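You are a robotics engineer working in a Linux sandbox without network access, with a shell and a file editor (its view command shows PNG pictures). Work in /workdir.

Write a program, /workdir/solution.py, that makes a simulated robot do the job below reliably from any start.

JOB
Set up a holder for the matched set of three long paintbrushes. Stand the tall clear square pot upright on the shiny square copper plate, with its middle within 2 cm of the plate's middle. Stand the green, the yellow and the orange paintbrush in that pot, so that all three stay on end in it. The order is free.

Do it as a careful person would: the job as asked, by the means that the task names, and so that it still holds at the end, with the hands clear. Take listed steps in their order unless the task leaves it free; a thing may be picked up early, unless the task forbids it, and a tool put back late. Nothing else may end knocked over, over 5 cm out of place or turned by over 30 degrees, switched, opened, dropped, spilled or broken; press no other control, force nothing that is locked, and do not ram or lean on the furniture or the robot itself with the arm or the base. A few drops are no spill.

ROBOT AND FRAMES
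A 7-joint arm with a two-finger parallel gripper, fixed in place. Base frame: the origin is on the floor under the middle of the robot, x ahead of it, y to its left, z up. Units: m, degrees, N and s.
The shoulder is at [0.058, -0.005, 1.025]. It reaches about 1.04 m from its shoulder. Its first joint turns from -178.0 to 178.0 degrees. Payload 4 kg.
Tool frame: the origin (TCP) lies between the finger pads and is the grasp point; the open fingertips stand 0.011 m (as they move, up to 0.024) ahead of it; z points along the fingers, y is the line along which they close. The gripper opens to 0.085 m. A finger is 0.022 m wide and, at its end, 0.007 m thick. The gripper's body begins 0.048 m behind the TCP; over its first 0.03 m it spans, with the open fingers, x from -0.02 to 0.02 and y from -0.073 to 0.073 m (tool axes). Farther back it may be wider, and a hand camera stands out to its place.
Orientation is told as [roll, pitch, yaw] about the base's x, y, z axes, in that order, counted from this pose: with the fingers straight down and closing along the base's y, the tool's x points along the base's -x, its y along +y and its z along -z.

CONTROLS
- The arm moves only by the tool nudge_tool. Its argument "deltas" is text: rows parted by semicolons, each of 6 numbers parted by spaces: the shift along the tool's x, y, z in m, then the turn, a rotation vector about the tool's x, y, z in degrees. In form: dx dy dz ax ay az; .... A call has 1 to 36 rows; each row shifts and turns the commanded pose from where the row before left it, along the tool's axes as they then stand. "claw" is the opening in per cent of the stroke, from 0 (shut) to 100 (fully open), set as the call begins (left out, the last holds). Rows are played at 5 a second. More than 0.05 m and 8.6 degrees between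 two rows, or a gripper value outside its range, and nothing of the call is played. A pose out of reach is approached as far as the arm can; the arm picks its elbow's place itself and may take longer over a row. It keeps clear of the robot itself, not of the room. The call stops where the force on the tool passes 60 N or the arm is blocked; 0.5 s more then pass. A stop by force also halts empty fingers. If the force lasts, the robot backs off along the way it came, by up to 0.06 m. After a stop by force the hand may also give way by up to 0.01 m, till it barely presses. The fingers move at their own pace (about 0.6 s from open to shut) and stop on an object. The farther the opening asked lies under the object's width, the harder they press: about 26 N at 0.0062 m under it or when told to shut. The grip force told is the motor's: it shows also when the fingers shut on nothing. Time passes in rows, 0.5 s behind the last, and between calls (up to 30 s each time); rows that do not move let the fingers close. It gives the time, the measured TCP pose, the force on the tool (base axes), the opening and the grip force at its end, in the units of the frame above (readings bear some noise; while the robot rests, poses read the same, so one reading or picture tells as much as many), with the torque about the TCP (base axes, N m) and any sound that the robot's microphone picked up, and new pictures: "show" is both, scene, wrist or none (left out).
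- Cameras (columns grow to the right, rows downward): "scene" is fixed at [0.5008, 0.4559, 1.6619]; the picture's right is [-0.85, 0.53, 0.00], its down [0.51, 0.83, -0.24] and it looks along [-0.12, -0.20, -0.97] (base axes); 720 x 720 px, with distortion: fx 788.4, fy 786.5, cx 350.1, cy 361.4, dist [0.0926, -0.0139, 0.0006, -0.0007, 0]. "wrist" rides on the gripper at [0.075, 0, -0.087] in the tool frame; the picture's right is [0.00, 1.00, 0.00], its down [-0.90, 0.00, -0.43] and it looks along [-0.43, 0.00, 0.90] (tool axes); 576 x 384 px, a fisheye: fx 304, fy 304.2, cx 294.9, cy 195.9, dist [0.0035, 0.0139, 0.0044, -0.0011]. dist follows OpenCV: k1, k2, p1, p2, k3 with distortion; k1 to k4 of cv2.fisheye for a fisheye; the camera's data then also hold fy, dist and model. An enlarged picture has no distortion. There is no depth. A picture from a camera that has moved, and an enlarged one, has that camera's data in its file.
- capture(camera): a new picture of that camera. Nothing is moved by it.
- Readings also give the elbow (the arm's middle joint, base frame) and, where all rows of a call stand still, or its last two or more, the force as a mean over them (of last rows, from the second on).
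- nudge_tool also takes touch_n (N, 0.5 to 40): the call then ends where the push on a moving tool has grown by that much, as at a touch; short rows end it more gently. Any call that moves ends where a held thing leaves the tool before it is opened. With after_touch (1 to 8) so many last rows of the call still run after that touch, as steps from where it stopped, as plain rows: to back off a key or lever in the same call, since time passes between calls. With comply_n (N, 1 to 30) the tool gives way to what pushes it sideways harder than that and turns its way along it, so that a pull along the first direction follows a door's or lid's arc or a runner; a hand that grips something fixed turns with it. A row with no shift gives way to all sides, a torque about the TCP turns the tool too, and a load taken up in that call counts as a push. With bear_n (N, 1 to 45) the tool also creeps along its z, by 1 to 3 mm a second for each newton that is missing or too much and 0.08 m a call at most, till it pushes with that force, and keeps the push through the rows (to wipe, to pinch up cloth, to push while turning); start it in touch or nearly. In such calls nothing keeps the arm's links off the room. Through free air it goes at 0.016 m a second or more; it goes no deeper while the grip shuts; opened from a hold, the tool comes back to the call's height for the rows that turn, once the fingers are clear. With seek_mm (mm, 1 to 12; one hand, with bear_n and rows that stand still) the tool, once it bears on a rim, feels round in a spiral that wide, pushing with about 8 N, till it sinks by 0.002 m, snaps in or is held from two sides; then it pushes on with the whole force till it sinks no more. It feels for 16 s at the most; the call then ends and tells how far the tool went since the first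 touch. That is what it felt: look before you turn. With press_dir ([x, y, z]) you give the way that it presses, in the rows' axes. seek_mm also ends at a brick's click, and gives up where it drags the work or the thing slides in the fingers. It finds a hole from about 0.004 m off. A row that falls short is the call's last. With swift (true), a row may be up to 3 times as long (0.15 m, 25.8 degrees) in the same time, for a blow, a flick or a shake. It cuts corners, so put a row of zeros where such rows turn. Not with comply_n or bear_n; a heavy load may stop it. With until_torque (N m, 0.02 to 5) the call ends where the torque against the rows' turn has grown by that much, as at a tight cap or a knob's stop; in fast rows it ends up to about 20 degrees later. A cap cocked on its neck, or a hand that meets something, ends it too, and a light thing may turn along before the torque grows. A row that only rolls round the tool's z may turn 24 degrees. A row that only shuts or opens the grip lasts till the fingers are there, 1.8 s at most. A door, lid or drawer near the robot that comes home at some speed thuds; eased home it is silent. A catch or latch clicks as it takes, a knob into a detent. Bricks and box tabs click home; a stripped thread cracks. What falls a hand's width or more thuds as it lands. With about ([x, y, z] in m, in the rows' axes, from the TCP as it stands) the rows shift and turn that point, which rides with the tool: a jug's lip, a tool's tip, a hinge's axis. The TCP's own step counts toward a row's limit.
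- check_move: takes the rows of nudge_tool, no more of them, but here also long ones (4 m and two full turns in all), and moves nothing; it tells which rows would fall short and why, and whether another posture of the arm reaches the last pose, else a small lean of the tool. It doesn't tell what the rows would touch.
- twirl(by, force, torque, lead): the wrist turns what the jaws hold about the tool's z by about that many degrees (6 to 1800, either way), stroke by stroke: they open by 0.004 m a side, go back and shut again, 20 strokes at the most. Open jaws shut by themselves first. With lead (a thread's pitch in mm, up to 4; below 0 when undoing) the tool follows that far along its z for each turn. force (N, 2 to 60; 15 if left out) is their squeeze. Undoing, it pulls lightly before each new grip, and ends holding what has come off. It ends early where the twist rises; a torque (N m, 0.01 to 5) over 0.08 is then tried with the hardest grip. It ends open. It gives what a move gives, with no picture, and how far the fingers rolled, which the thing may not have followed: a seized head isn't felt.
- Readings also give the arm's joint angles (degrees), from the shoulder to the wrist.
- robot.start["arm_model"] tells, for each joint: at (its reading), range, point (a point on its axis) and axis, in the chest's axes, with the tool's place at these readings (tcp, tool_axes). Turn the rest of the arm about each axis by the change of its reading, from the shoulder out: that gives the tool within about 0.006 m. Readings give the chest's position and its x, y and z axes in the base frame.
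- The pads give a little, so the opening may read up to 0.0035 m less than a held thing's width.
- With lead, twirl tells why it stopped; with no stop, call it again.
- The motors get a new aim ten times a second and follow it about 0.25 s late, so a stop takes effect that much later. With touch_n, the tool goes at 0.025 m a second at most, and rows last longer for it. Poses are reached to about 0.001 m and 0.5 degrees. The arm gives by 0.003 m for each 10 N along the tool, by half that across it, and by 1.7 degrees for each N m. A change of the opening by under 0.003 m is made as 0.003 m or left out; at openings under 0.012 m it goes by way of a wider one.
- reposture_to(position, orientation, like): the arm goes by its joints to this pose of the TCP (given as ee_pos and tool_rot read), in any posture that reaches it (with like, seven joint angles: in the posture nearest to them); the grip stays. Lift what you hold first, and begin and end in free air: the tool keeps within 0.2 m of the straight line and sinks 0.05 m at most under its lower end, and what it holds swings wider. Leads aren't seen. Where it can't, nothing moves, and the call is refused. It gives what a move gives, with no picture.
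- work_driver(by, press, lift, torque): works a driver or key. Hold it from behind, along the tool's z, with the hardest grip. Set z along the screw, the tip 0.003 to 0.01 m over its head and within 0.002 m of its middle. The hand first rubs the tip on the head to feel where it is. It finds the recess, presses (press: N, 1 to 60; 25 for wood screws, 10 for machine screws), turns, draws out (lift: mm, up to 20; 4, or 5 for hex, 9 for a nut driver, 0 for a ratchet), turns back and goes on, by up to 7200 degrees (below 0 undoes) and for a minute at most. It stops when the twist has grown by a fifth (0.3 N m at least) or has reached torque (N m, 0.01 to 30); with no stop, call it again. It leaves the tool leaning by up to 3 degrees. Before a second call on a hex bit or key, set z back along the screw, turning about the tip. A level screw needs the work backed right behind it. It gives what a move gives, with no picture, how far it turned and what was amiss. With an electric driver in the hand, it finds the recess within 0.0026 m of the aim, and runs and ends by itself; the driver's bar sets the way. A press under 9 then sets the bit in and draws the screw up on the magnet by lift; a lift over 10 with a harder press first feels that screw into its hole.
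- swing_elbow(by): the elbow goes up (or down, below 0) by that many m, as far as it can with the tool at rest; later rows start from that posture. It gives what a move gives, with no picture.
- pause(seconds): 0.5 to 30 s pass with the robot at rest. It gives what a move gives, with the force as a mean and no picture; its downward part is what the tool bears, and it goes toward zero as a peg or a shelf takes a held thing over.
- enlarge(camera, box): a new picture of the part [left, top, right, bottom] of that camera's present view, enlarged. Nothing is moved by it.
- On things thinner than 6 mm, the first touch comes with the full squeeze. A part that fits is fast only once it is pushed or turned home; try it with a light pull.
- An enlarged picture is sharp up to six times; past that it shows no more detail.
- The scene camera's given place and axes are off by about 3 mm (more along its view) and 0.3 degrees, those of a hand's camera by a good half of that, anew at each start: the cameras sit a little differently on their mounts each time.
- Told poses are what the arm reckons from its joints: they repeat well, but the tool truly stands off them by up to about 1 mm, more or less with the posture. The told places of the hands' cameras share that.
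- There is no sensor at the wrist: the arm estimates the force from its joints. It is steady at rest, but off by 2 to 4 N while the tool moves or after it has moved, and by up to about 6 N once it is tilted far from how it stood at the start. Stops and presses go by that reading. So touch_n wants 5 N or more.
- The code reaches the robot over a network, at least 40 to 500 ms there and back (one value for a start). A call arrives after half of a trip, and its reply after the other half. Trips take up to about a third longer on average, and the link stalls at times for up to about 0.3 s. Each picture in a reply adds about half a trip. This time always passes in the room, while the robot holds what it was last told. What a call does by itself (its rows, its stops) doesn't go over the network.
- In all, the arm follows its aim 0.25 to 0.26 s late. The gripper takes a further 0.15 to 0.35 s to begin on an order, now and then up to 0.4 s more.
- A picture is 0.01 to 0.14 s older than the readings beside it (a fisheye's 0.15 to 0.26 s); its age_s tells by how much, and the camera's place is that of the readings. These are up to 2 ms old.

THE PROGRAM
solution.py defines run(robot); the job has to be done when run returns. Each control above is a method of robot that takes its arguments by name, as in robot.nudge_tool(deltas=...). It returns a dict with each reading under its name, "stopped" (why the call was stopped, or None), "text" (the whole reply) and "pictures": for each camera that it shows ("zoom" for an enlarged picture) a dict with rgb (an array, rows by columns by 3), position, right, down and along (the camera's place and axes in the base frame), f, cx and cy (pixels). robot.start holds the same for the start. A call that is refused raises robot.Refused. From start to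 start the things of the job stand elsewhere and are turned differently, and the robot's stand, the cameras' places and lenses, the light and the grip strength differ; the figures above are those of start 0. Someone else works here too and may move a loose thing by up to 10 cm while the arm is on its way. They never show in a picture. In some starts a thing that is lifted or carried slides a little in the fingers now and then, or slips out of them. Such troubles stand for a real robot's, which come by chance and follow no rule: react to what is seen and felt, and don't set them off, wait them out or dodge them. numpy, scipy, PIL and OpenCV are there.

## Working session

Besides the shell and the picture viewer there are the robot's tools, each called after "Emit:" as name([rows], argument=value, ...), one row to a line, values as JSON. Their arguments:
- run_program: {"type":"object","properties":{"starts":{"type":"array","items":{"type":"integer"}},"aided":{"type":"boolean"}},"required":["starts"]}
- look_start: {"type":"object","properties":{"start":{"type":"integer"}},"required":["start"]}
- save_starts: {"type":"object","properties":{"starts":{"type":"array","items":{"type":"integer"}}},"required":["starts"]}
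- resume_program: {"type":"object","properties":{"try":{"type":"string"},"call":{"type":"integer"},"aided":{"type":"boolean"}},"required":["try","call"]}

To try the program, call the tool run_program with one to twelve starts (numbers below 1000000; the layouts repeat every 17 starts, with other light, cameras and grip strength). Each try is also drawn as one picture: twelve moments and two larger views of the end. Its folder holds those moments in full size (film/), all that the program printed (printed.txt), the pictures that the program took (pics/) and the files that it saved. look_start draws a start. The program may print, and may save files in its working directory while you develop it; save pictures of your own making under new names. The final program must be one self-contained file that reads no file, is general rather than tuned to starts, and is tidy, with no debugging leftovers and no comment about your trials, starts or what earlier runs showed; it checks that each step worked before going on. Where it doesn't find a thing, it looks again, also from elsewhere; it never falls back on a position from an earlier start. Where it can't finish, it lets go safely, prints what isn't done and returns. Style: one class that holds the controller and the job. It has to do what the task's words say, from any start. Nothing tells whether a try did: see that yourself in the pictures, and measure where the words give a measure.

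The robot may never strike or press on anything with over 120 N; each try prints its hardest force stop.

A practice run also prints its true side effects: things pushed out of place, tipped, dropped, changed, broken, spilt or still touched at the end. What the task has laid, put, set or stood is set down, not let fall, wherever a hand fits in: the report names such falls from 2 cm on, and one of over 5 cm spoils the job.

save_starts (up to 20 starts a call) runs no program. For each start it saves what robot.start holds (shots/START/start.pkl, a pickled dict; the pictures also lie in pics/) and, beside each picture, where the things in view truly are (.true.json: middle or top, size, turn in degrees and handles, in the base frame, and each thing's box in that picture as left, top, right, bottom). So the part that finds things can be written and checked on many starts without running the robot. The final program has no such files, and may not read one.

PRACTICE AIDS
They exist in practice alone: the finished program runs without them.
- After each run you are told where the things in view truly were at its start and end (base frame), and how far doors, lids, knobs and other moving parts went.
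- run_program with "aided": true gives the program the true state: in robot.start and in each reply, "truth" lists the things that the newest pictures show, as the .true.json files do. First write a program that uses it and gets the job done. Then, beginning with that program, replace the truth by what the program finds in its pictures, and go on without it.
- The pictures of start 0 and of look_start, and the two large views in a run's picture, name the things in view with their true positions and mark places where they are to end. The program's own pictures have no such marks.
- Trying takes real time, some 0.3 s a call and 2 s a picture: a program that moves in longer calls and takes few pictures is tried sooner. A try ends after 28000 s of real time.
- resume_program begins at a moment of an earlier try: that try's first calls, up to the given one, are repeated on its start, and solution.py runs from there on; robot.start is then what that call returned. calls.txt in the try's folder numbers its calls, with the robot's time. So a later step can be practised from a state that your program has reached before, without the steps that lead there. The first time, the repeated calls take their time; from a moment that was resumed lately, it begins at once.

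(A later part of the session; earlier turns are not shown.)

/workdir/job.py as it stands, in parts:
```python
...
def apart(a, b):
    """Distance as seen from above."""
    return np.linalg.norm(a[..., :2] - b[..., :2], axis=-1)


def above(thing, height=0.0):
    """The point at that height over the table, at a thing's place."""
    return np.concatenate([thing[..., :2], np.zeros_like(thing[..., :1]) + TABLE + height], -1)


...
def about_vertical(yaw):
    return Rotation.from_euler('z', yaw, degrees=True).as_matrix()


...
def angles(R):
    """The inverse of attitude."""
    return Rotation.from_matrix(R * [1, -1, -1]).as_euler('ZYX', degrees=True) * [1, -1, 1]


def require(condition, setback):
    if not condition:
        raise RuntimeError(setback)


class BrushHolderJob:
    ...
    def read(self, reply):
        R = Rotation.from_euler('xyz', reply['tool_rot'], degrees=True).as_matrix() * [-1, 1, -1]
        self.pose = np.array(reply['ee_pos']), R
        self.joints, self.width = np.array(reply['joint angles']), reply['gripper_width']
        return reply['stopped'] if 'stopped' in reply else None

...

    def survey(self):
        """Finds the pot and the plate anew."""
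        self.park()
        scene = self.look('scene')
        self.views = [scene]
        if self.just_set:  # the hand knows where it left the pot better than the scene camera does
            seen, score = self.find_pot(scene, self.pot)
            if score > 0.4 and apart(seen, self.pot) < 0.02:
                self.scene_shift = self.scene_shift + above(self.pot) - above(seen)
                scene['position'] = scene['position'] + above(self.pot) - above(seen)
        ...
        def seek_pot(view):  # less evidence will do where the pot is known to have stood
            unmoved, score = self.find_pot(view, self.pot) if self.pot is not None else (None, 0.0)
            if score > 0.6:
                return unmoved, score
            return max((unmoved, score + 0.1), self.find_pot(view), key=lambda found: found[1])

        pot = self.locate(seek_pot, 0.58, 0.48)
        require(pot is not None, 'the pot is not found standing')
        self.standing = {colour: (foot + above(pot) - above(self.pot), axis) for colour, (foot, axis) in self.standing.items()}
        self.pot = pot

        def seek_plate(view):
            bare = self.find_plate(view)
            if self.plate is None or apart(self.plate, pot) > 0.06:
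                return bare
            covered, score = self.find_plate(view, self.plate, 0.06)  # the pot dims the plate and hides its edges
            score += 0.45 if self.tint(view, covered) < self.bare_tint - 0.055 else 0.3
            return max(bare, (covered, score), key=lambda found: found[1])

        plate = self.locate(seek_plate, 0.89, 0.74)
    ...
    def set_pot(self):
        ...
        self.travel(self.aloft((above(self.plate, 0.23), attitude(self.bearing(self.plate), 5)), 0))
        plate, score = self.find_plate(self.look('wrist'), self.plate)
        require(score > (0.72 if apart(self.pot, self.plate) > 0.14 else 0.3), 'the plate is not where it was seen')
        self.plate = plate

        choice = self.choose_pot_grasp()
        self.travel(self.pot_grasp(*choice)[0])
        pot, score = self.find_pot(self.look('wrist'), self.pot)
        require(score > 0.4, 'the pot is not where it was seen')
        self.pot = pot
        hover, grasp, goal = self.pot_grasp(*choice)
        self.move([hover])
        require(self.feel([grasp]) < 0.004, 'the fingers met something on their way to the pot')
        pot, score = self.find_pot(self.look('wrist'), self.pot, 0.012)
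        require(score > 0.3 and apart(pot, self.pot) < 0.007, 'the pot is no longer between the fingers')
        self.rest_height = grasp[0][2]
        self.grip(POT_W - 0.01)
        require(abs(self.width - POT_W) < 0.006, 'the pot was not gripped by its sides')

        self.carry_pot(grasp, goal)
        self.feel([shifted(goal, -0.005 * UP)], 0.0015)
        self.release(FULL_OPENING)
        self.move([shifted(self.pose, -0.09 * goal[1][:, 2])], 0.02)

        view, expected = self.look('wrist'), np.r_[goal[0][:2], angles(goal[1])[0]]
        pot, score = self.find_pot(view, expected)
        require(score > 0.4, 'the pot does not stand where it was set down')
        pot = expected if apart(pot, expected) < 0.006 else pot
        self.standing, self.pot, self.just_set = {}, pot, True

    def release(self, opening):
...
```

```bash
cd /workdir && python3 - <<'EOF'
s=open('/workdir/job.py').read()
def rep(a,b):
    global s
    assert s.count(a)==1,a
    s=s.replace(a,b)
rep('''        self.standing = {colour: (foot + above(pot) - above(self.pot), axis) for colour, (foot, axis) in self.standing.items()}
        self.pot = pot

        def seek_plate''','''        self.note_pot(pot)

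        def seek_plate''')
rep('''        pot = expected if apart(pot, expected) < 0.006 else pot
        self.standing, self.pot, self.just_set = {}, pot, True
''','''        self.note_pot(expected if apart(pot, expected) < 0.006 else pot, expected[2] - angles(grasp[1])[0])
        self.just_set = True
''')
rep('''    def survey(self):
''','''    def note_pot(self, pot, turn=0):
        """Takes note of the pot's place; the brushes in it have gone along."""
        R = about_vertical(turn)
        self.standing = {colour: (above(pot) + R @ (foot - above(self.pot)), R @ axis)
                         for colour, (foot, axis) in self.standing.items()}
        self.pot = pot

    def survey(self):
''')
rep('''        require(score > 0.4, 'the pot is not where it was seen')
        self.pot = pot
''','''        require(score > 0.4, 'the pot is not where it was seen')
        self.note_pot(pot)
''')
open('/workdir/job.py','w').write(s)
EOF
cp job.py job_023.py; cat job.py devtail.py > solution.py
```

```text
(no output)
```

Emit:
run_program(starts=[102,103,104,106,108,109,110,111,112,114,115,116])

```text
start 102: the program ran to its end; ended at 259 s after 146 calls; force stops 0; side effects: none; picture: runs/023_start102/film.png
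truly, at the start (base frame, m): clear brush pot middle [0.408, 0.575, 0.779], turned -157.0 degrees; copper plate middle [0.4, 0.423, 0.721], turned -75.0 degrees; paintbrush middle [0.555, 0.175, 0.725], turned 161.0 degrees; clear pot top [0.408, 0.575, 0.724], turned -157.0 degrees; paintbrush middle [0.486, 0.341, 0.725], turned 26.0 degrees; paintbrush middle [0.644, 0.293, 0.725], turned 131.0 degrees; folded card middle [0.243, 0.617, 0.767], turned -33.0 degrees; green paper middle [0.212, 0.636, 0.72], its own corners [[0.062, 0.633, 0.72], [0.194, 0.488, 0.72], [0.362, 0.64, 0.72], [0.23, 0.785, 0.72]], 100% lying open; dry clay piece middle [0.348, 0.648, 0.73], turned -95.0 degrees; crumpled tissue middle [0.277, 0.713, 0.726], turned 31.0 degrees; clay hedgehog middle [0.39, 0.684, 0.733], turned 145.0 degrees; clay snail middle [0.325, 0.738, 0.738], turned 155.0 degrees; slime cup middle [0.167, 0.772, 0.737], turned -45.0 degrees; spatula middle [0.107, 0.752, 0.721], turned 10.0 degrees; dry clay piece middle [0.41, 0.716, 0.729], turned -95.0 degrees; dry clay piece middle [0.286, 0.767, 0.728], turned -95.0 degrees
truly, at the end (base frame, m): clear brush pot middle [0.4, 0.423, 0.781], turned -149.0 degrees; copper plate middle [0.4, 0.423, 0.721], turned -75.0 degrees; paintbrush middle [0.394, 0.434, 0.812], turned 120.0 degrees; clear pot top [0.4, 0.423, 0.726], turned -149.0 degrees; paintbrush middle [0.377, 0.423, 0.812], turned 134.0 degrees; paintbrush middle [0.409, 0.448, 0.816], turned 113.0 degrees
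Setback: the yellow brush is no longer between the fingers.
Done: the pot stands on the plate with the three brushes in it.

start 103: the program ran to its end; ended at 271 s after 134 calls; force stops 0; side effects: none; picture: runs/023_start103/film.png
truly, at the start (base frame, m): clear brush pot middle [0.352, 0.383, 0.779], turned 117.0 degrees; copper plate middle [0.296, 0.465, 0.721], turned 94.0 degrees; paintbrush middle [0.381, 0.209, 0.725], turned 172.0 degrees; paintbrush middle [0.6, 0.241, 0.725], turned -126.0 degrees; paintbrush middle [0.612, 0.137, 0.725], turned -118.0 degrees; folded card middle [0.173, 0.546, 0.767], turned -33.0 degrees; wet plaster plaque middle [0.566, 0.402, 0.724], turned -45.0 degrees; dry clay piece middle [0.277, 0.577, 0.73], turned -95.0 degrees
truly, at the end (base frame, m): clear brush pot middle [0.296, 0.465, 0.781], turned 135.0 degrees; copper plate middle [0.296, 0.465, 0.721], turned 94.0 degrees; paintbrush middle [0.276, 0.462, 0.812], turned 142.0 degrees; clear pot top [0.296, 0.465, 0.726], turned 135.0 degrees; paintbrush middle [0.304, 0.49, 0.812], turned 122.0 degrees; paintbrush middle [0.289, 0.475, 0.812], turned 134.0 degrees
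Done: the pot stands on the plate with the three brushes in it.

start 104: the program ran to its end; ended at 260 s after 146 calls; force stops 0; side effects: none; picture: runs/023_start104/film.png
truly, at the start (base frame, m): clear brush pot middle [0.433, 0.432, 0.779], turned -160.0 degrees; copper plate middle [0.292, 0.313, 0.721], turned 30.0 degrees; paintbrush middle [0.452, 0.238, 0.725], turned -46.0 degrees; clear pot top [0.433, 0.432, 0.724], turned -160.0 degrees; paintbrush middle [0.543, 0.221, 0.725], turned 133.0 degrees; paintbrush middle [0.57, 0.252, 0.725], turned 129.0 degrees; folded card middle [0.208, 0.511, 0.767], turned -33.0 degrees; green paper middle [0.177, 0.53, 0.72], its own corners [[0.027, 0.527, 0.72], [0.159, 0.382, 0.72], [0.326, 0.534, 0.72], [0.194, 0.679, 0.72]], 100% lying open; dry clay piece middle [0.312, 0.542, 0.73], turned -95.0 degrees; crumpled tissue middle [0.242, 0.607, 0.726], turned 31.0 degrees; clay hedgehog middle [0.354, 0.578, 0.733], turned 145.0 degrees; clay snail middle [0.29, 0.632, 0.738], turned 155.0 degrees; dry clay piece middle [0.25, 0.661, 0.728], turned -95.0 degrees; dry clay piece middle [0.375, 0.61, 0.729], turned -95.0 degrees; slime cup middle [0.131, 0.666, 0.737], turned -45.0 degrees; clay duck middle [0.32, 0.659, 0.749], turned 120.0 degrees
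truly, at the end (base frame, m): clear brush pot middle [0.294, 0.311, 0.781], turned -131.0 degrees; copper plate middle [0.292, 0.313, 0.721], turned 30.0 degrees; paintbrush middle [0.271, 0.303, 0.812], turned 155.0 degrees; clear pot top [0.294, 0.311, 0.726], turned -131.0 degrees; paintbrush middle [0.3, 0.336, 0.812], turned 126.0 degrees; paintbrush middle [0.283, 0.324, 0.816], turned 138.0 degrees
Setback: the green brush is no longer between the fingers.
Done: the pot stands on the plate with the three brushes in it.

start 106: the program ran to its end; ended at 347 s after 190 calls; force stops 0; side effects: none; picture: runs/023_start106/film.png
truly, at the start (base frame, m): clear brush pot middle [0.506, 0.519, 0.779], turned -73.0 degrees; copper plate middle [0.351, 0.41, 0.721], turned 121.0 degrees; paintbrush middle [0.536, 0.34, 0.725], turned -42.0 degrees; clear pot top [0.506, 0.519, 0.724], turned -73.0 degrees; paintbrush middle [0.568, 0.146, 0.725], turned -121.0 degrees; paintbrush middle [0.351, 0.294, 0.725], turned -123.0 degrees; scratch art board middle [0.744, 0.235, 0.721], turned -45.0 degrees; blank plywood gift tag middle [0.857, 0.105, 0.721], turned -45.0 degrees
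truly, at the end (base frame, m): clear brush pot middle [0.352, 0.41, 0.781], turned -51.0 degrees; copper plate middle [0.351, 0.41, 0.721], turned 121.0 degrees; paintbrush middle [0.362, 0.434, 0.812], turned 118.0 degrees; clear pot top [0.352, 0.41, 0.726], turned -51.0 degrees; paintbrush middle [0.345, 0.421, 0.812], turned 130.0 degrees; paintbrush middle [0.328, 0.406, 0.811], turned 147.0 degrees
Done: the pot stands on the plate with the three brushes in it.

start 108: the program ran to its end; ended at 271 s after 153 calls; force stops 0; side effects: none; picture: runs/023_start108/film.png
truly, at the start (base frame, m): clear brush pot middle [0.561, 0.593, 0.779], turned 154.0 degrees; copper plate middle [0.395, 0.405, 0.721], turned 156.0 degrees; paintbrush middle [0.41, 0.314, 0.725], turned 56.0 degrees; clear pot top [0.561, 0.593, 0.724], turned 154.0 degrees; paintbrush middle [0.625, 0.166, 0.725], turned 58.0 degrees; paintbrush middle [0.509, 0.41, 0.725], turned -33.0 degrees
truly, at the end (base frame, m): clear brush pot middle [0.396, 0.408, 0.781], turned 122.0 degrees; copper plate middle [0.395, 0.405, 0.721], turned 156.0 degrees; paintbrush middle [0.407, 0.429, 0.812], turned 110.0 degrees; clear pot top [0.396, 0.408, 0.726], turned 122.0 degrees; paintbrush middle [0.384, 0.427, 0.82], turned 124.0 degrees; paintbrush middle [0.373, 0.408, 0.812], turned 135.0 degrees
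Done: the pot stands on the plate with the three brushes in it.

start 109: the program ran to its end; ended at 310 s after 167 calls; force stops 0; side effects: none; picture: runs/023_start109/film.png
truly, at the start (base frame, m): clear brush pot middle [0.38, 0.449, 0.779], turned -141.0 degrees; copper plate middle [0.213, 0.358, 0.721], turned -43.0 degrees; paintbrush middle [0.551, 0.105, 0.725], turned -5.0 degrees; clear pot top [0.38, 0.449, 0.724], turned -141.0 degrees; paintbrush middle [0.416, 0.242, 0.725], turned -44.0 degrees; paintbrush middle [0.54, 0.323, 0.725], turned 146.0 degrees; folded card middle [0.172, 0.546, 0.767], turned -33.0 degrees; green paper middle [0.141, 0.566, 0.72], its own corners [[-0.009, 0.562, 0.72], [0.123, 0.417, 0.72], [0.291, 0.57, 0.72], [0.159, 0.715, 0.72]], 100% lying open; spatula middle [0.036, 0.682, 0.721], turned 10.0 degrees; crumpled tissue middle [0.206, 0.642, 0.726], turned 31.0 degrees; slime cup middle [0.096, 0.701, 0.737], turned -45.0 degrees; dry clay piece middle [0.277, 0.577, 0.73], turned -95.0 degrees; toothpick middle [-0.029, 0.679, 0.721], turned -107.0 degrees; clay snail middle [0.254, 0.668, 0.738], turned 155.0 degrees; dry clay piece middle [0.215, 0.696, 0.728], turned -95.0 degrees; clay hedgehog middle [0.319, 0.614, 0.733], turned 145.0 degrees
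truly, at the end (base frame, m): clear brush pot middle [0.213, 0.357, 0.781], turned -118.0 degrees; copper plate middle [0.213, 0.358, 0.721], turned -43.0 degrees; paintbrush middle [0.207, 0.37, 0.812], turned 153.0 degrees; clear pot top [0.213, 0.357, 0.726], turned -118.0 degrees; paintbrush middle [0.194, 0.345, 0.811], turned 177.0 degrees; paintbrush middle [0.213, 0.381, 0.812], turned 142.0 degrees
Setback: the pot is sliding out of the fingers.
Done: the pot stands on the plate with the three brushes in it.

start 110: the program ran to its end; ended at 290 s after 138 calls; force stops 0; side effects: none; picture: runs/023_start110/film.png
truly, at the start (base frame, m): clear brush pot middle [0.481, 0.526, 0.779], turned 72.0 degrees; copper plate middle [0.255, 0.442, 0.721], turned 39.0 degrees; paintbrush middle [0.389, 0.197, 0.725], turned 130.0 degrees; clear pot top [0.481, 0.526, 0.724], turned 72.0 degrees; paintbrush middle [0.618, 0.249, 0.725], turned 22.0 degrees; paintbrush middle [0.505, 0.354, 0.725], turned -49.0 degrees; wet plaster plaque middle [0.566, 0.402, 0.724], turned -45.0 degrees; scratch art board middle [0.744, 0.235, 0.721], turned -45.0 degrees; fish picture disc middle [0.707, 0.34, 0.721], turned -45.0 degrees; rainbow picture disc middle [0.656, 0.391, 0.721], turned -45.0 degrees; wooden stylus middle [0.786, 0.277, 0.724], turned -45.0 degrees; powdered star tile middle [0.636, 0.467, 0.722], turned -45.0 degrees; badge shell middle [0.755, 0.388, 0.722], turned -45.0 degrees; badge shell middle [0.704, 0.439, 0.722], turned -45.0 degrees; clay slug middle [0.863, 0.297, 0.735], turned -45.0 degrees; blank plywood gift tag middle [0.857, 0.105, 0.721], turned -45.0 degrees
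truly, at the end (base frame, m): clear brush pot middle [0.255, 0.443, 0.781], turned 51.0 degrees; copper plate middle [0.255, 0.442, 0.721], turned 39.0 degrees; paintbrush middle [0.257, 0.464, 0.812], turned 134.0 degrees; clear pot top [0.255, 0.443, 0.726], turned 51.0 degrees; paintbrush middle [0.245, 0.451, 0.812], turned 142.0 degrees; paintbrush middle [0.232, 0.433, 0.812], turned 157.0 degrees
Done: the pot stands on the plate with the three brushes in it.

start 111: the program ran to its end; ended at 263 s after 145 calls; force stops 0; side effects: none; picture: runs/023_start111/film.png
truly, at the start (base frame, m): clear brush pot middle [0.503, 0.48, 0.779], turned 90.0 degrees; copper plate middle [0.268, 0.316, 0.721], turned -59.0 degrees; paintbrush middle [0.448, 0.195, 0.725], turned 126.0 degrees; clear pot top [0.503, 0.48, 0.724], turned 90.0 degrees; paintbrush middle [0.44, 0.269, 0.725], turned 140.0 degrees; paintbrush middle [0.626, 0.147, 0.725], turned 51.0 degrees; wet plaster plaque middle [0.601, 0.367, 0.724], turned -45.0 degrees; rainbow picture disc middle [0.691, 0.355, 0.721], turned -45.0 degrees; powdered star tile middle [0.672, 0.432, 0.722], turned -45.0 degrees; fish picture disc middle [0.742, 0.304, 0.721], turned -45.0 degrees; puff paint bottle lid middle [0.476, 0.615, 0.778], turned -45.0 degrees; badge shell middle [0.739, 0.403, 0.722], turned -45.0 degrees; dry clay piece middle [0.312, 0.542, 0.73], turned -95.0 degrees; folded card middle [0.208, 0.511, 0.767], turned -33.0 degrees; clay hedgehog middle [0.354, 0.578, 0.733], turned 145.0 degrees
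truly, at the end (base frame, m): clear brush pot middle [0.267, 0.315, 0.781], turned 53.0 degrees; copper plate middle [0.268, 0.316, 0.721], turned -59.0 degrees; paintbrush middle [0.271, 0.341, 0.812], turned 133.0 degrees; clear pot top [0.267, 0.315, 0.726], turned 53.0 degrees; paintbrush middle [0.246, 0.308, 0.812], turned 155.0 degrees; paintbrush middle [0.259, 0.326, 0.812], turned 141.0 degrees
Setback: the green brush is no longer between the fingers.
Done: the pot stands on the plate with the three brushes in it.

start 112: the program ran to its end; ended at 1319 s after 639 calls; force stops 0; side effects: none; picture: runs/023_start112/film.png
truly, at the start (base frame, m): clear brush pot middle [0.445, 0.557, 0.779], turned -57.0 degrees; copper plate middle [0.325, 0.515, 0.721], turned -124.0 degrees; paintbrush middle [0.653, 0.11, 0.725], turned -83.0 degrees; clear pot top [0.445, 0.557, 0.724], turned -57.0 degrees; paintbrush middle [0.604, 0.415, 0.725], turned 129.0 degrees; paintbrush middle [0.667, 0.272, 0.725], turned 123.0 degrees
truly, at the end (base frame, m): clear brush pot middle [0.325, 0.519, 0.781], turned -50.0 degrees; copper plate middle [0.324, 0.516, 0.721], turned -124.0 degrees; paintbrush middle [0.317, 0.528, 0.812], turned 130.0 degrees; clear pot top [0.325, 0.519, 0.726], turned -50.0 degrees; paintbrush middle [0.3, 0.514, 0.812], turned 146.0 degrees; paintbrush middle [0.334, 0.542, 0.812], turned 115.0 degrees
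Done: the pot stands on the plate with the three brushes in it.

start 114: the program ran to its end; ended at 277 s after 153 calls; force stops 0; side effects: none; picture: runs/023_start114/film.png
truly, at the start (base frame, m): clear brush pot middle [0.539, 0.62, 0.779], turned -24.0 degrees; copper plate middle [0.418, 0.449, 0.721], turned 76.0 degrees; paintbrush middle [0.422, 0.299, 0.725], turned -34.0 degrees; clear pot top [0.539, 0.62, 0.724], turned -24.0 degrees; paintbrush middle [0.603, 0.181, 0.725], turned -121.0 degrees; paintbrush middle [0.751, 0.253, 0.725], turned 148.0 degrees; folded card middle [0.243, 0.617, 0.767], turned -33.0 degrees; dry clay piece middle [0.348, 0.648, 0.73], turned -95.0 degrees; green paper middle [0.212, 0.636, 0.72], its own corners [[0.062, 0.633, 0.72], [0.194, 0.488, 0.72], [0.362, 0.64, 0.72], [0.23, 0.785, 0.72]], 100% lying open; clay hedgehog middle [0.389, 0.684, 0.733], turned 145.0 degrees; clay scraper middle [0.444, 0.693, 0.722], turned -83.0 degrees; crumpled tissue middle [0.277, 0.713, 0.726], turned 31.0 degrees; dry clay piece middle [0.41, 0.716, 0.729], turned -95.0 degrees; wet plaster plaque middle [0.636, 0.473, 0.724], turned -45.0 degrees; clay snail middle [0.325, 0.738, 0.738], turned 155.0 degrees; puff paint bottle lid middle [0.512, 0.721, 0.778], turned -45.0 degrees
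truly, at the end (base frame, m): clear brush pot middle [0.42, 0.449, 0.781], turned -60.0 degrees; copper plate middle [0.418, 0.449, 0.721], turned 76.0 degrees; paintbrush middle [0.396, 0.45, 0.812], turned 132.0 degrees; clear pot top [0.42, 0.449, 0.726], turned -60.0 degrees; paintbrush middle [0.432, 0.47, 0.811], turned 102.0 degrees; paintbrush middle [0.415, 0.46, 0.812], turned 122.0 degrees
Setback: the green brush is no longer between the fingers.
Done: the pot stands on the plate with the three brushes in it.

start 115: the program ran to its end; ended at 256 s after 131 calls; force stops 0; side effects: none; picture: runs/023_start115/film.png
truly, at the start (base frame, m): clear brush pot middle [0.553, 0.504, 0.779], turned -5.0 degrees; copper plate middle [0.282, 0.34, 0.721], turned 49.0 degrees; paintbrush middle [0.557, 0.129, 0.725], turned -60.0 degrees; clear pot top [0.553, 0.504, 0.724], turned -5.0 degrees; paintbrush middle [0.454, 0.116, 0.725], turned 140.0 degrees; paintbrush middle [0.459, 0.311, 0.725], turned -86.0 degrees; scratch art board middle [0.779, 0.2, 0.721], turned -45.0 degrees; wet plaster plaque middle [0.601, 0.367, 0.724], turned -45.0 degrees; fish picture disc middle [0.742, 0.304, 0.721], turned -45.0 degrees; rainbow picture disc middle [0.691, 0.355, 0.721], turned -45.0 degrees; wooden stylus middle [0.822, 0.242, 0.724], turned -45.0 degrees
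truly, at the end (base frame, m): clear brush pot middle [0.28, 0.342, 0.781], turned -40.0 degrees; copper plate middle [0.282, 0.34, 0.721], turned 49.0 degrees; paintbrush middle [0.271, 0.349, 0.812], turned 141.0 degrees; clear pot top [0.28, 0.342, 0.726], turned -40.0 degrees; paintbrush middle [0.284, 0.365, 0.812], turned 129.0 degrees; paintbrush middle [0.257, 0.332, 0.812], turned 157.0 degrees
Done: the pot stands on the plate with the three brushes in it.

start 116: the program ran to its end; ended at 283 s after 154 calls; force stops 0; side effects: none; picture: runs/023_start116/film.png
truly, at the start (base frame, m): clear brush pot middle [0.479, 0.52, 0.779], turned 114.0 degrees; copper plate middle [0.286, 0.38, 0.721], turned -179.0 degrees; paintbrush middle [0.508, 0.135, 0.725], turned 133.0 degrees; clear pot top [0.479, 0.52, 0.724], turned 114.0 degrees; paintbrush middle [0.509, 0.338, 0.725], turned -165.0 degrees; paintbrush middle [0.622, 0.207, 0.725], turned -143.0 degrees; wet plaster plaque middle [0.601, 0.437, 0.724], turned -45.0 degrees; folded card middle [0.208, 0.581, 0.767], turned -33.0 degrees; rainbow picture disc middle [0.692, 0.426, 0.721], turned -45.0 degrees; dry clay piece middle [0.313, 0.612, 0.73], turned -95.0 degrees
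truly, at the end (base frame, m): clear brush pot middle [0.286, 0.38, 0.781], turned 139.0 degrees; copper plate middle [0.286, 0.38, 0.721], turned -179.0 degrees; paintbrush middle [0.29, 0.404, 0.812], turned 130.0 degrees; clear pot top [0.286, 0.38, 0.726], turned 139.0 degrees; paintbrush middle [0.264, 0.374, 0.812], turned 153.0 degrees; paintbrush middle [0.277, 0.389, 0.812], turned 140.0 degrees
Setback: the pot is no longer between the fingers.
Done: the pot stands on the plate with the three brushes in it.
```

```bash
cd /workdir && ls runs | tail -20 && grep -E "choose_brush|choose_pot|find_plate|find_lying" runs/023_start112/log.txt | cut -c1-220 | head -120
```

```text
021_start11
021_start28
021_start3
021_start33
021_start41
021_start48
022_start28
022_start37
023_start102
023_start103
023_start104
023_start106
023_start108
023_start109
023_start110
023_start111
023_start112
023_start114
023_start115
023_start116
    find_plate [] ([ 0.3229  0.5117 55.8938], 0.8719) 0.3s
    find_plate [] ([ 0.3201  0.5218 55.7692], 0.9595) 0.1s
    find_plate [] ([ 0.324   0.5181 55.7756], 0.9963) 0.0s
    choose_pot_grasp [] (33.3168, 0) 0.0s
    find_plate [] ([ 0.3251  0.5143 57.0081], 0.9602) 0.3s
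    find_plate [0.06] ([ 0.3251  0.5142 57.3005], 0.9602) 0.1s
    find_plate [] ([ 0.3246  0.5189 56.011 ], 0.8254) 0.0s
    choose_pot_grasp [] (41.4864, 0) 0.0s
    find_plate [] ([ 0.3247  0.5141 57.2573], 0.9656) 0.2s
    find_plate [0.06] ([ 0.3247  0.5141 57.1942], 0.9655) 0.1s
    find_lying ['green'] ([  0.6562   0.1064 276.8649], 0.9235) 0.2s
    find_lying ['yellow'] ([  0.6056   0.4156 129.2697], 0.9079) 0.3s
    find_lying ['orange'] ([  0.6692   0.2721 123.2243], 0.9038) 0.6s
    choose_brush_grasp ['yellow'] ((0.1000, 0, 0), False) 0.0s
    find_lying ['yellow'] ([  0.6012   0.4164 128.8531], 0.9651) 0.2s
    find_lying ['yellow', 0.012] ([  0.6016   0.4153 128.6182], 0.9140) 0.2s
    find_plate [] ([ 0.3246  0.5139 56.7738], 0.9655) 0.3s
    find_plate [0.06] ([ 0.3249  0.514  57.3441], 0.9655) 0.1s
    find_plate [] ([ 0.3243  0.5184 56.074 ], 0.8090) 0.0s
    choose_pot_grasp [] (42.1307, 0) 0.0s
    find_plate [] ([ 0.3253  0.5148 57.258 ], 0.9659) 0.3s
    find_plate [0.06] ([ 0.3252  0.5147 57.0125], 0.9659) 0.1s
    find_plate [] ([ 0.324   0.5183 55.1824], 0.8160) 0.0s
    choose_pot_grasp [] (41.2540, 0) 0.0s
    find_plate [] ([ 0.3254  0.5139 57.5987], 0.9651) 0.3s
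    find_plate [0.06] ([ 0.3253  0.514  57.4484], 0.9652) 0.1s
    find_plate [] ([ 0.3237  0.5181 55.0365], 0.8145) 0.0s
    choose_pot_grasp [] (39.0013, 0) 0.0s
    find_plate [] ([ 0.3258  0.5147 58.1413], 0.9613) 0.3s
    find_plate [0.06] ([ 0.3259  0.5147 58.3328], 0.9612) 0.1s
    find_plate [] ([ 0.3244  0.5191 55.7313], 0.8352) 0.0s
    choose_pot_grasp [] (40.1476, 0) 0.0s
    find_plate [] ([ 0.3257  0.515  58.0301], 0.9658) 0.2s
    find_plate [0.06] ([ 0.3256  0.5151 58.1463], 0.9659) 0.1s
    find_plate [] ([ 0.3239  0.519  55.5881], 0.8160) 0.0s
    choose_pot_grasp [] (39.0417, 0) 0.0s
    find_plate [] ([ 0.3258  0.5152 57.6284], 0.9662) 0.3s
    find_plate [0.06] ([ 0.3258  0.5152 57.6354], 0.9661) 0.1s
    find_plate [] ([ 0.3238  0.5191 56.0112], 0.8218) 0.0s
    choose_pot_grasp [] (39.7939, 0) 0.0s
    find_plate [] ([ 0.3224  0.514  55.7516], 0.9657) 0.3s
    find_plate [0.06] ([ 0.3224  0.5139 55.8217], 0.9657) 0.1s
    find_lying ['green'] ([  0.6547   0.1056 276.8665], 0.9219) 0.2s
    find_lying ['yellow'] ([ 0.5248  0.37   99.723 ], 0.9207) 0.3s
    find_lying ['orange'] ([  0.6677   0.2712 123.2455], 0.9006) 0.6s
    choose_brush_grasp ['yellow'] ((0.1530, 0, 0), True) 0.0s
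    find_lying ['yellow'] ([ 0.5222  0.3719 99.1439], 0.9739) 0.2s
    find_lying ['yellow', 0.012] ([ 0.5225  0.3716 99.0078], 0.9293) 0.2s
    find_plate [] ([ 0.3235  0.5141 56.6011], 0.9458) 0.3s
    find_plate [0.06] ([ 0.3234  0.514  56.3812], 0.9460) 0.1s
    find_plate [] ([ 0.3244  0.5193 54.9593], 0.7171) 0.0s
    choose_pot_grasp [] (38.9552, 0) 0.0s
    find_plate [] ([ 0.3248  0.5145 57.5011], 0.9492) 0.3s
    find_plate [0.06] ([ 0.3249  0.5147 57.6757], 0.9490) 0.1s
    find_plate [] ([ 0.3241  0.5193 55.142 ], 0.7388) 0.0s
    choose_pot_grasp [] (39.5196, 0) 0.0s
    find_plate [] ([ 0.3242  0.5142 58.8642], 0.9448) 0.3s
    find_plate [0.06] ([ 0.3242  0.5143 58.9181], 0.9448) 0.1s
    find_plate [] ([ 0.3242  0.5197 54.3656], 0.7925) 0.0s
    choose_pot_grasp [] (39.7989, 0) 0.0s
    find_plate [] ([ 0.3243  0.5142 58.8658], 0.9408) 0.3s
    find_plate [0.06] ([ 0.3241  0.5141 58.7612], 0.9410) 0.1s
    find_plate [] ([ 0.324   0.5193 55.9596], 0.7645) 0.0s
    choose_pot_grasp [] (130.3948, 0) 0.0s
    find_plate [] ([ 0.3239  0.5158 58.242 ], 0.9448) 0.3s
    find_plate [0.06] ([ 0.324   0.5158 58.1879], 0.9448) 0.1s
    find_plate [] ([ 0.3242  0.5184 56.169 ], 0.7340) 0.0s
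    choose_pot_grasp [] (38.6973, 0) 0.0s
    find_plate [] ([ 0.3248  0.5144 58.1485], 0.9490) 0.3s
    find_plate [0.06] ([ 0.3248  0.5143 58.1906], 0.9488) 0.1s
    find_plate [] ([ 0.3245  0.5191 55.3231], 0.7310) 0.0s
    choose_pot_grasp [] (129.9287, 0) 0.0s
    find_plate [] ([ 0.3233  0.515  56.8405], 0.9555) 0.3s
    find_plate [0.06] ([ 0.3234  0.5149 56.8308], 0.9551) 0.1s
    find_plate [] ([ 0.3235  0.5192 54.7773], 0.6977) 0.0s
    choose_pot_grasp [] (131.6252, 0) 0.0s
    find_plate [] ([ 0.3234  0.5157 58.2817], 0.9476) 0.3s
    find_plate [0.06] ([ 0.3234  0.5156 58.2319], 0.9476) 0.1s
    find_lying ['green'] ([  0.6548   0.1077 276.8535], 0.9253) 0.2s
    find_lying ['yellow'] ([  0.849    0.3596 134.7873], 0.3725) 0.3s
    find_lying ['orange'] ([  0.6678   0.2735 123.2454], 0.9019) 0.6s
    choose_brush_grasp ['orange'] ((0.1530, 0, 0), True) 0.0s
    find_lying ['orange'] ([  0.6639   0.2731 122.5416], 0.9463) 0.2s
    find_lying ['orange', 0.012] ([  0.6641   0.2723 122.5945], 0.9066) 0.2s
    find_plate [] ([ 0.3238  0.5164 54.499 ], 0.8961) 0.3s
    find_plate [0.06] ([ 0.3241  0.5161 54.3069], 0.8952) 0.1s
    find_lying ['green'] ([  0.6549   0.1077 276.8591], 0.9247) 0.3s
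    find_lying ['yellow'] ([  0.8814   0.3265 315.0457], 0.3763) 0.3s
    find_lying ['orange'] ([  0.4295  -0.5069 313.1528], 0.2282) 0.7s
    choose_brush_grasp ['green'] ((0.1530, 0, 0), True) 0.0s
    find_lying ['green'] ([  0.6529   0.109  276.1496], 0.9159) 0.2s
    find_lying ['green', 0.012] ([  0.6529   0.1091 276.022 ], 0.9307) 0.2s
    find_plate [] ([ 0.9107  0.197  45.3761], 0.5290) 0.3s
    find_plate [0.06] ([ 0.3236  0.5158 58.8206], 0.8240) 0.1s
    find_plate [] ([ 0.3234  0.5191 55.7634], 0.6283) 0.0s
    choose_pot_grasp [] (129.1952, 0) 0.0s
    find_plate [] ([ 0.9116  0.1965 45.1396], 0.5326) 0.3s
    find_plate [0.06] ([ 0.3239  0.516  58.7951], 0.8948) 0.1s
    find_lying ['green'] ([  0.0035  -0.1501 150.8398], 0.2706) 0.2s
    find_lying ['yellow'] ([  0.8819   0.3266 315.1803], 0.3698) 0.3s
    find_lying ['orange'] ([  0.3978  -0.4737 135.0348], 0.2287) 0.7s
```

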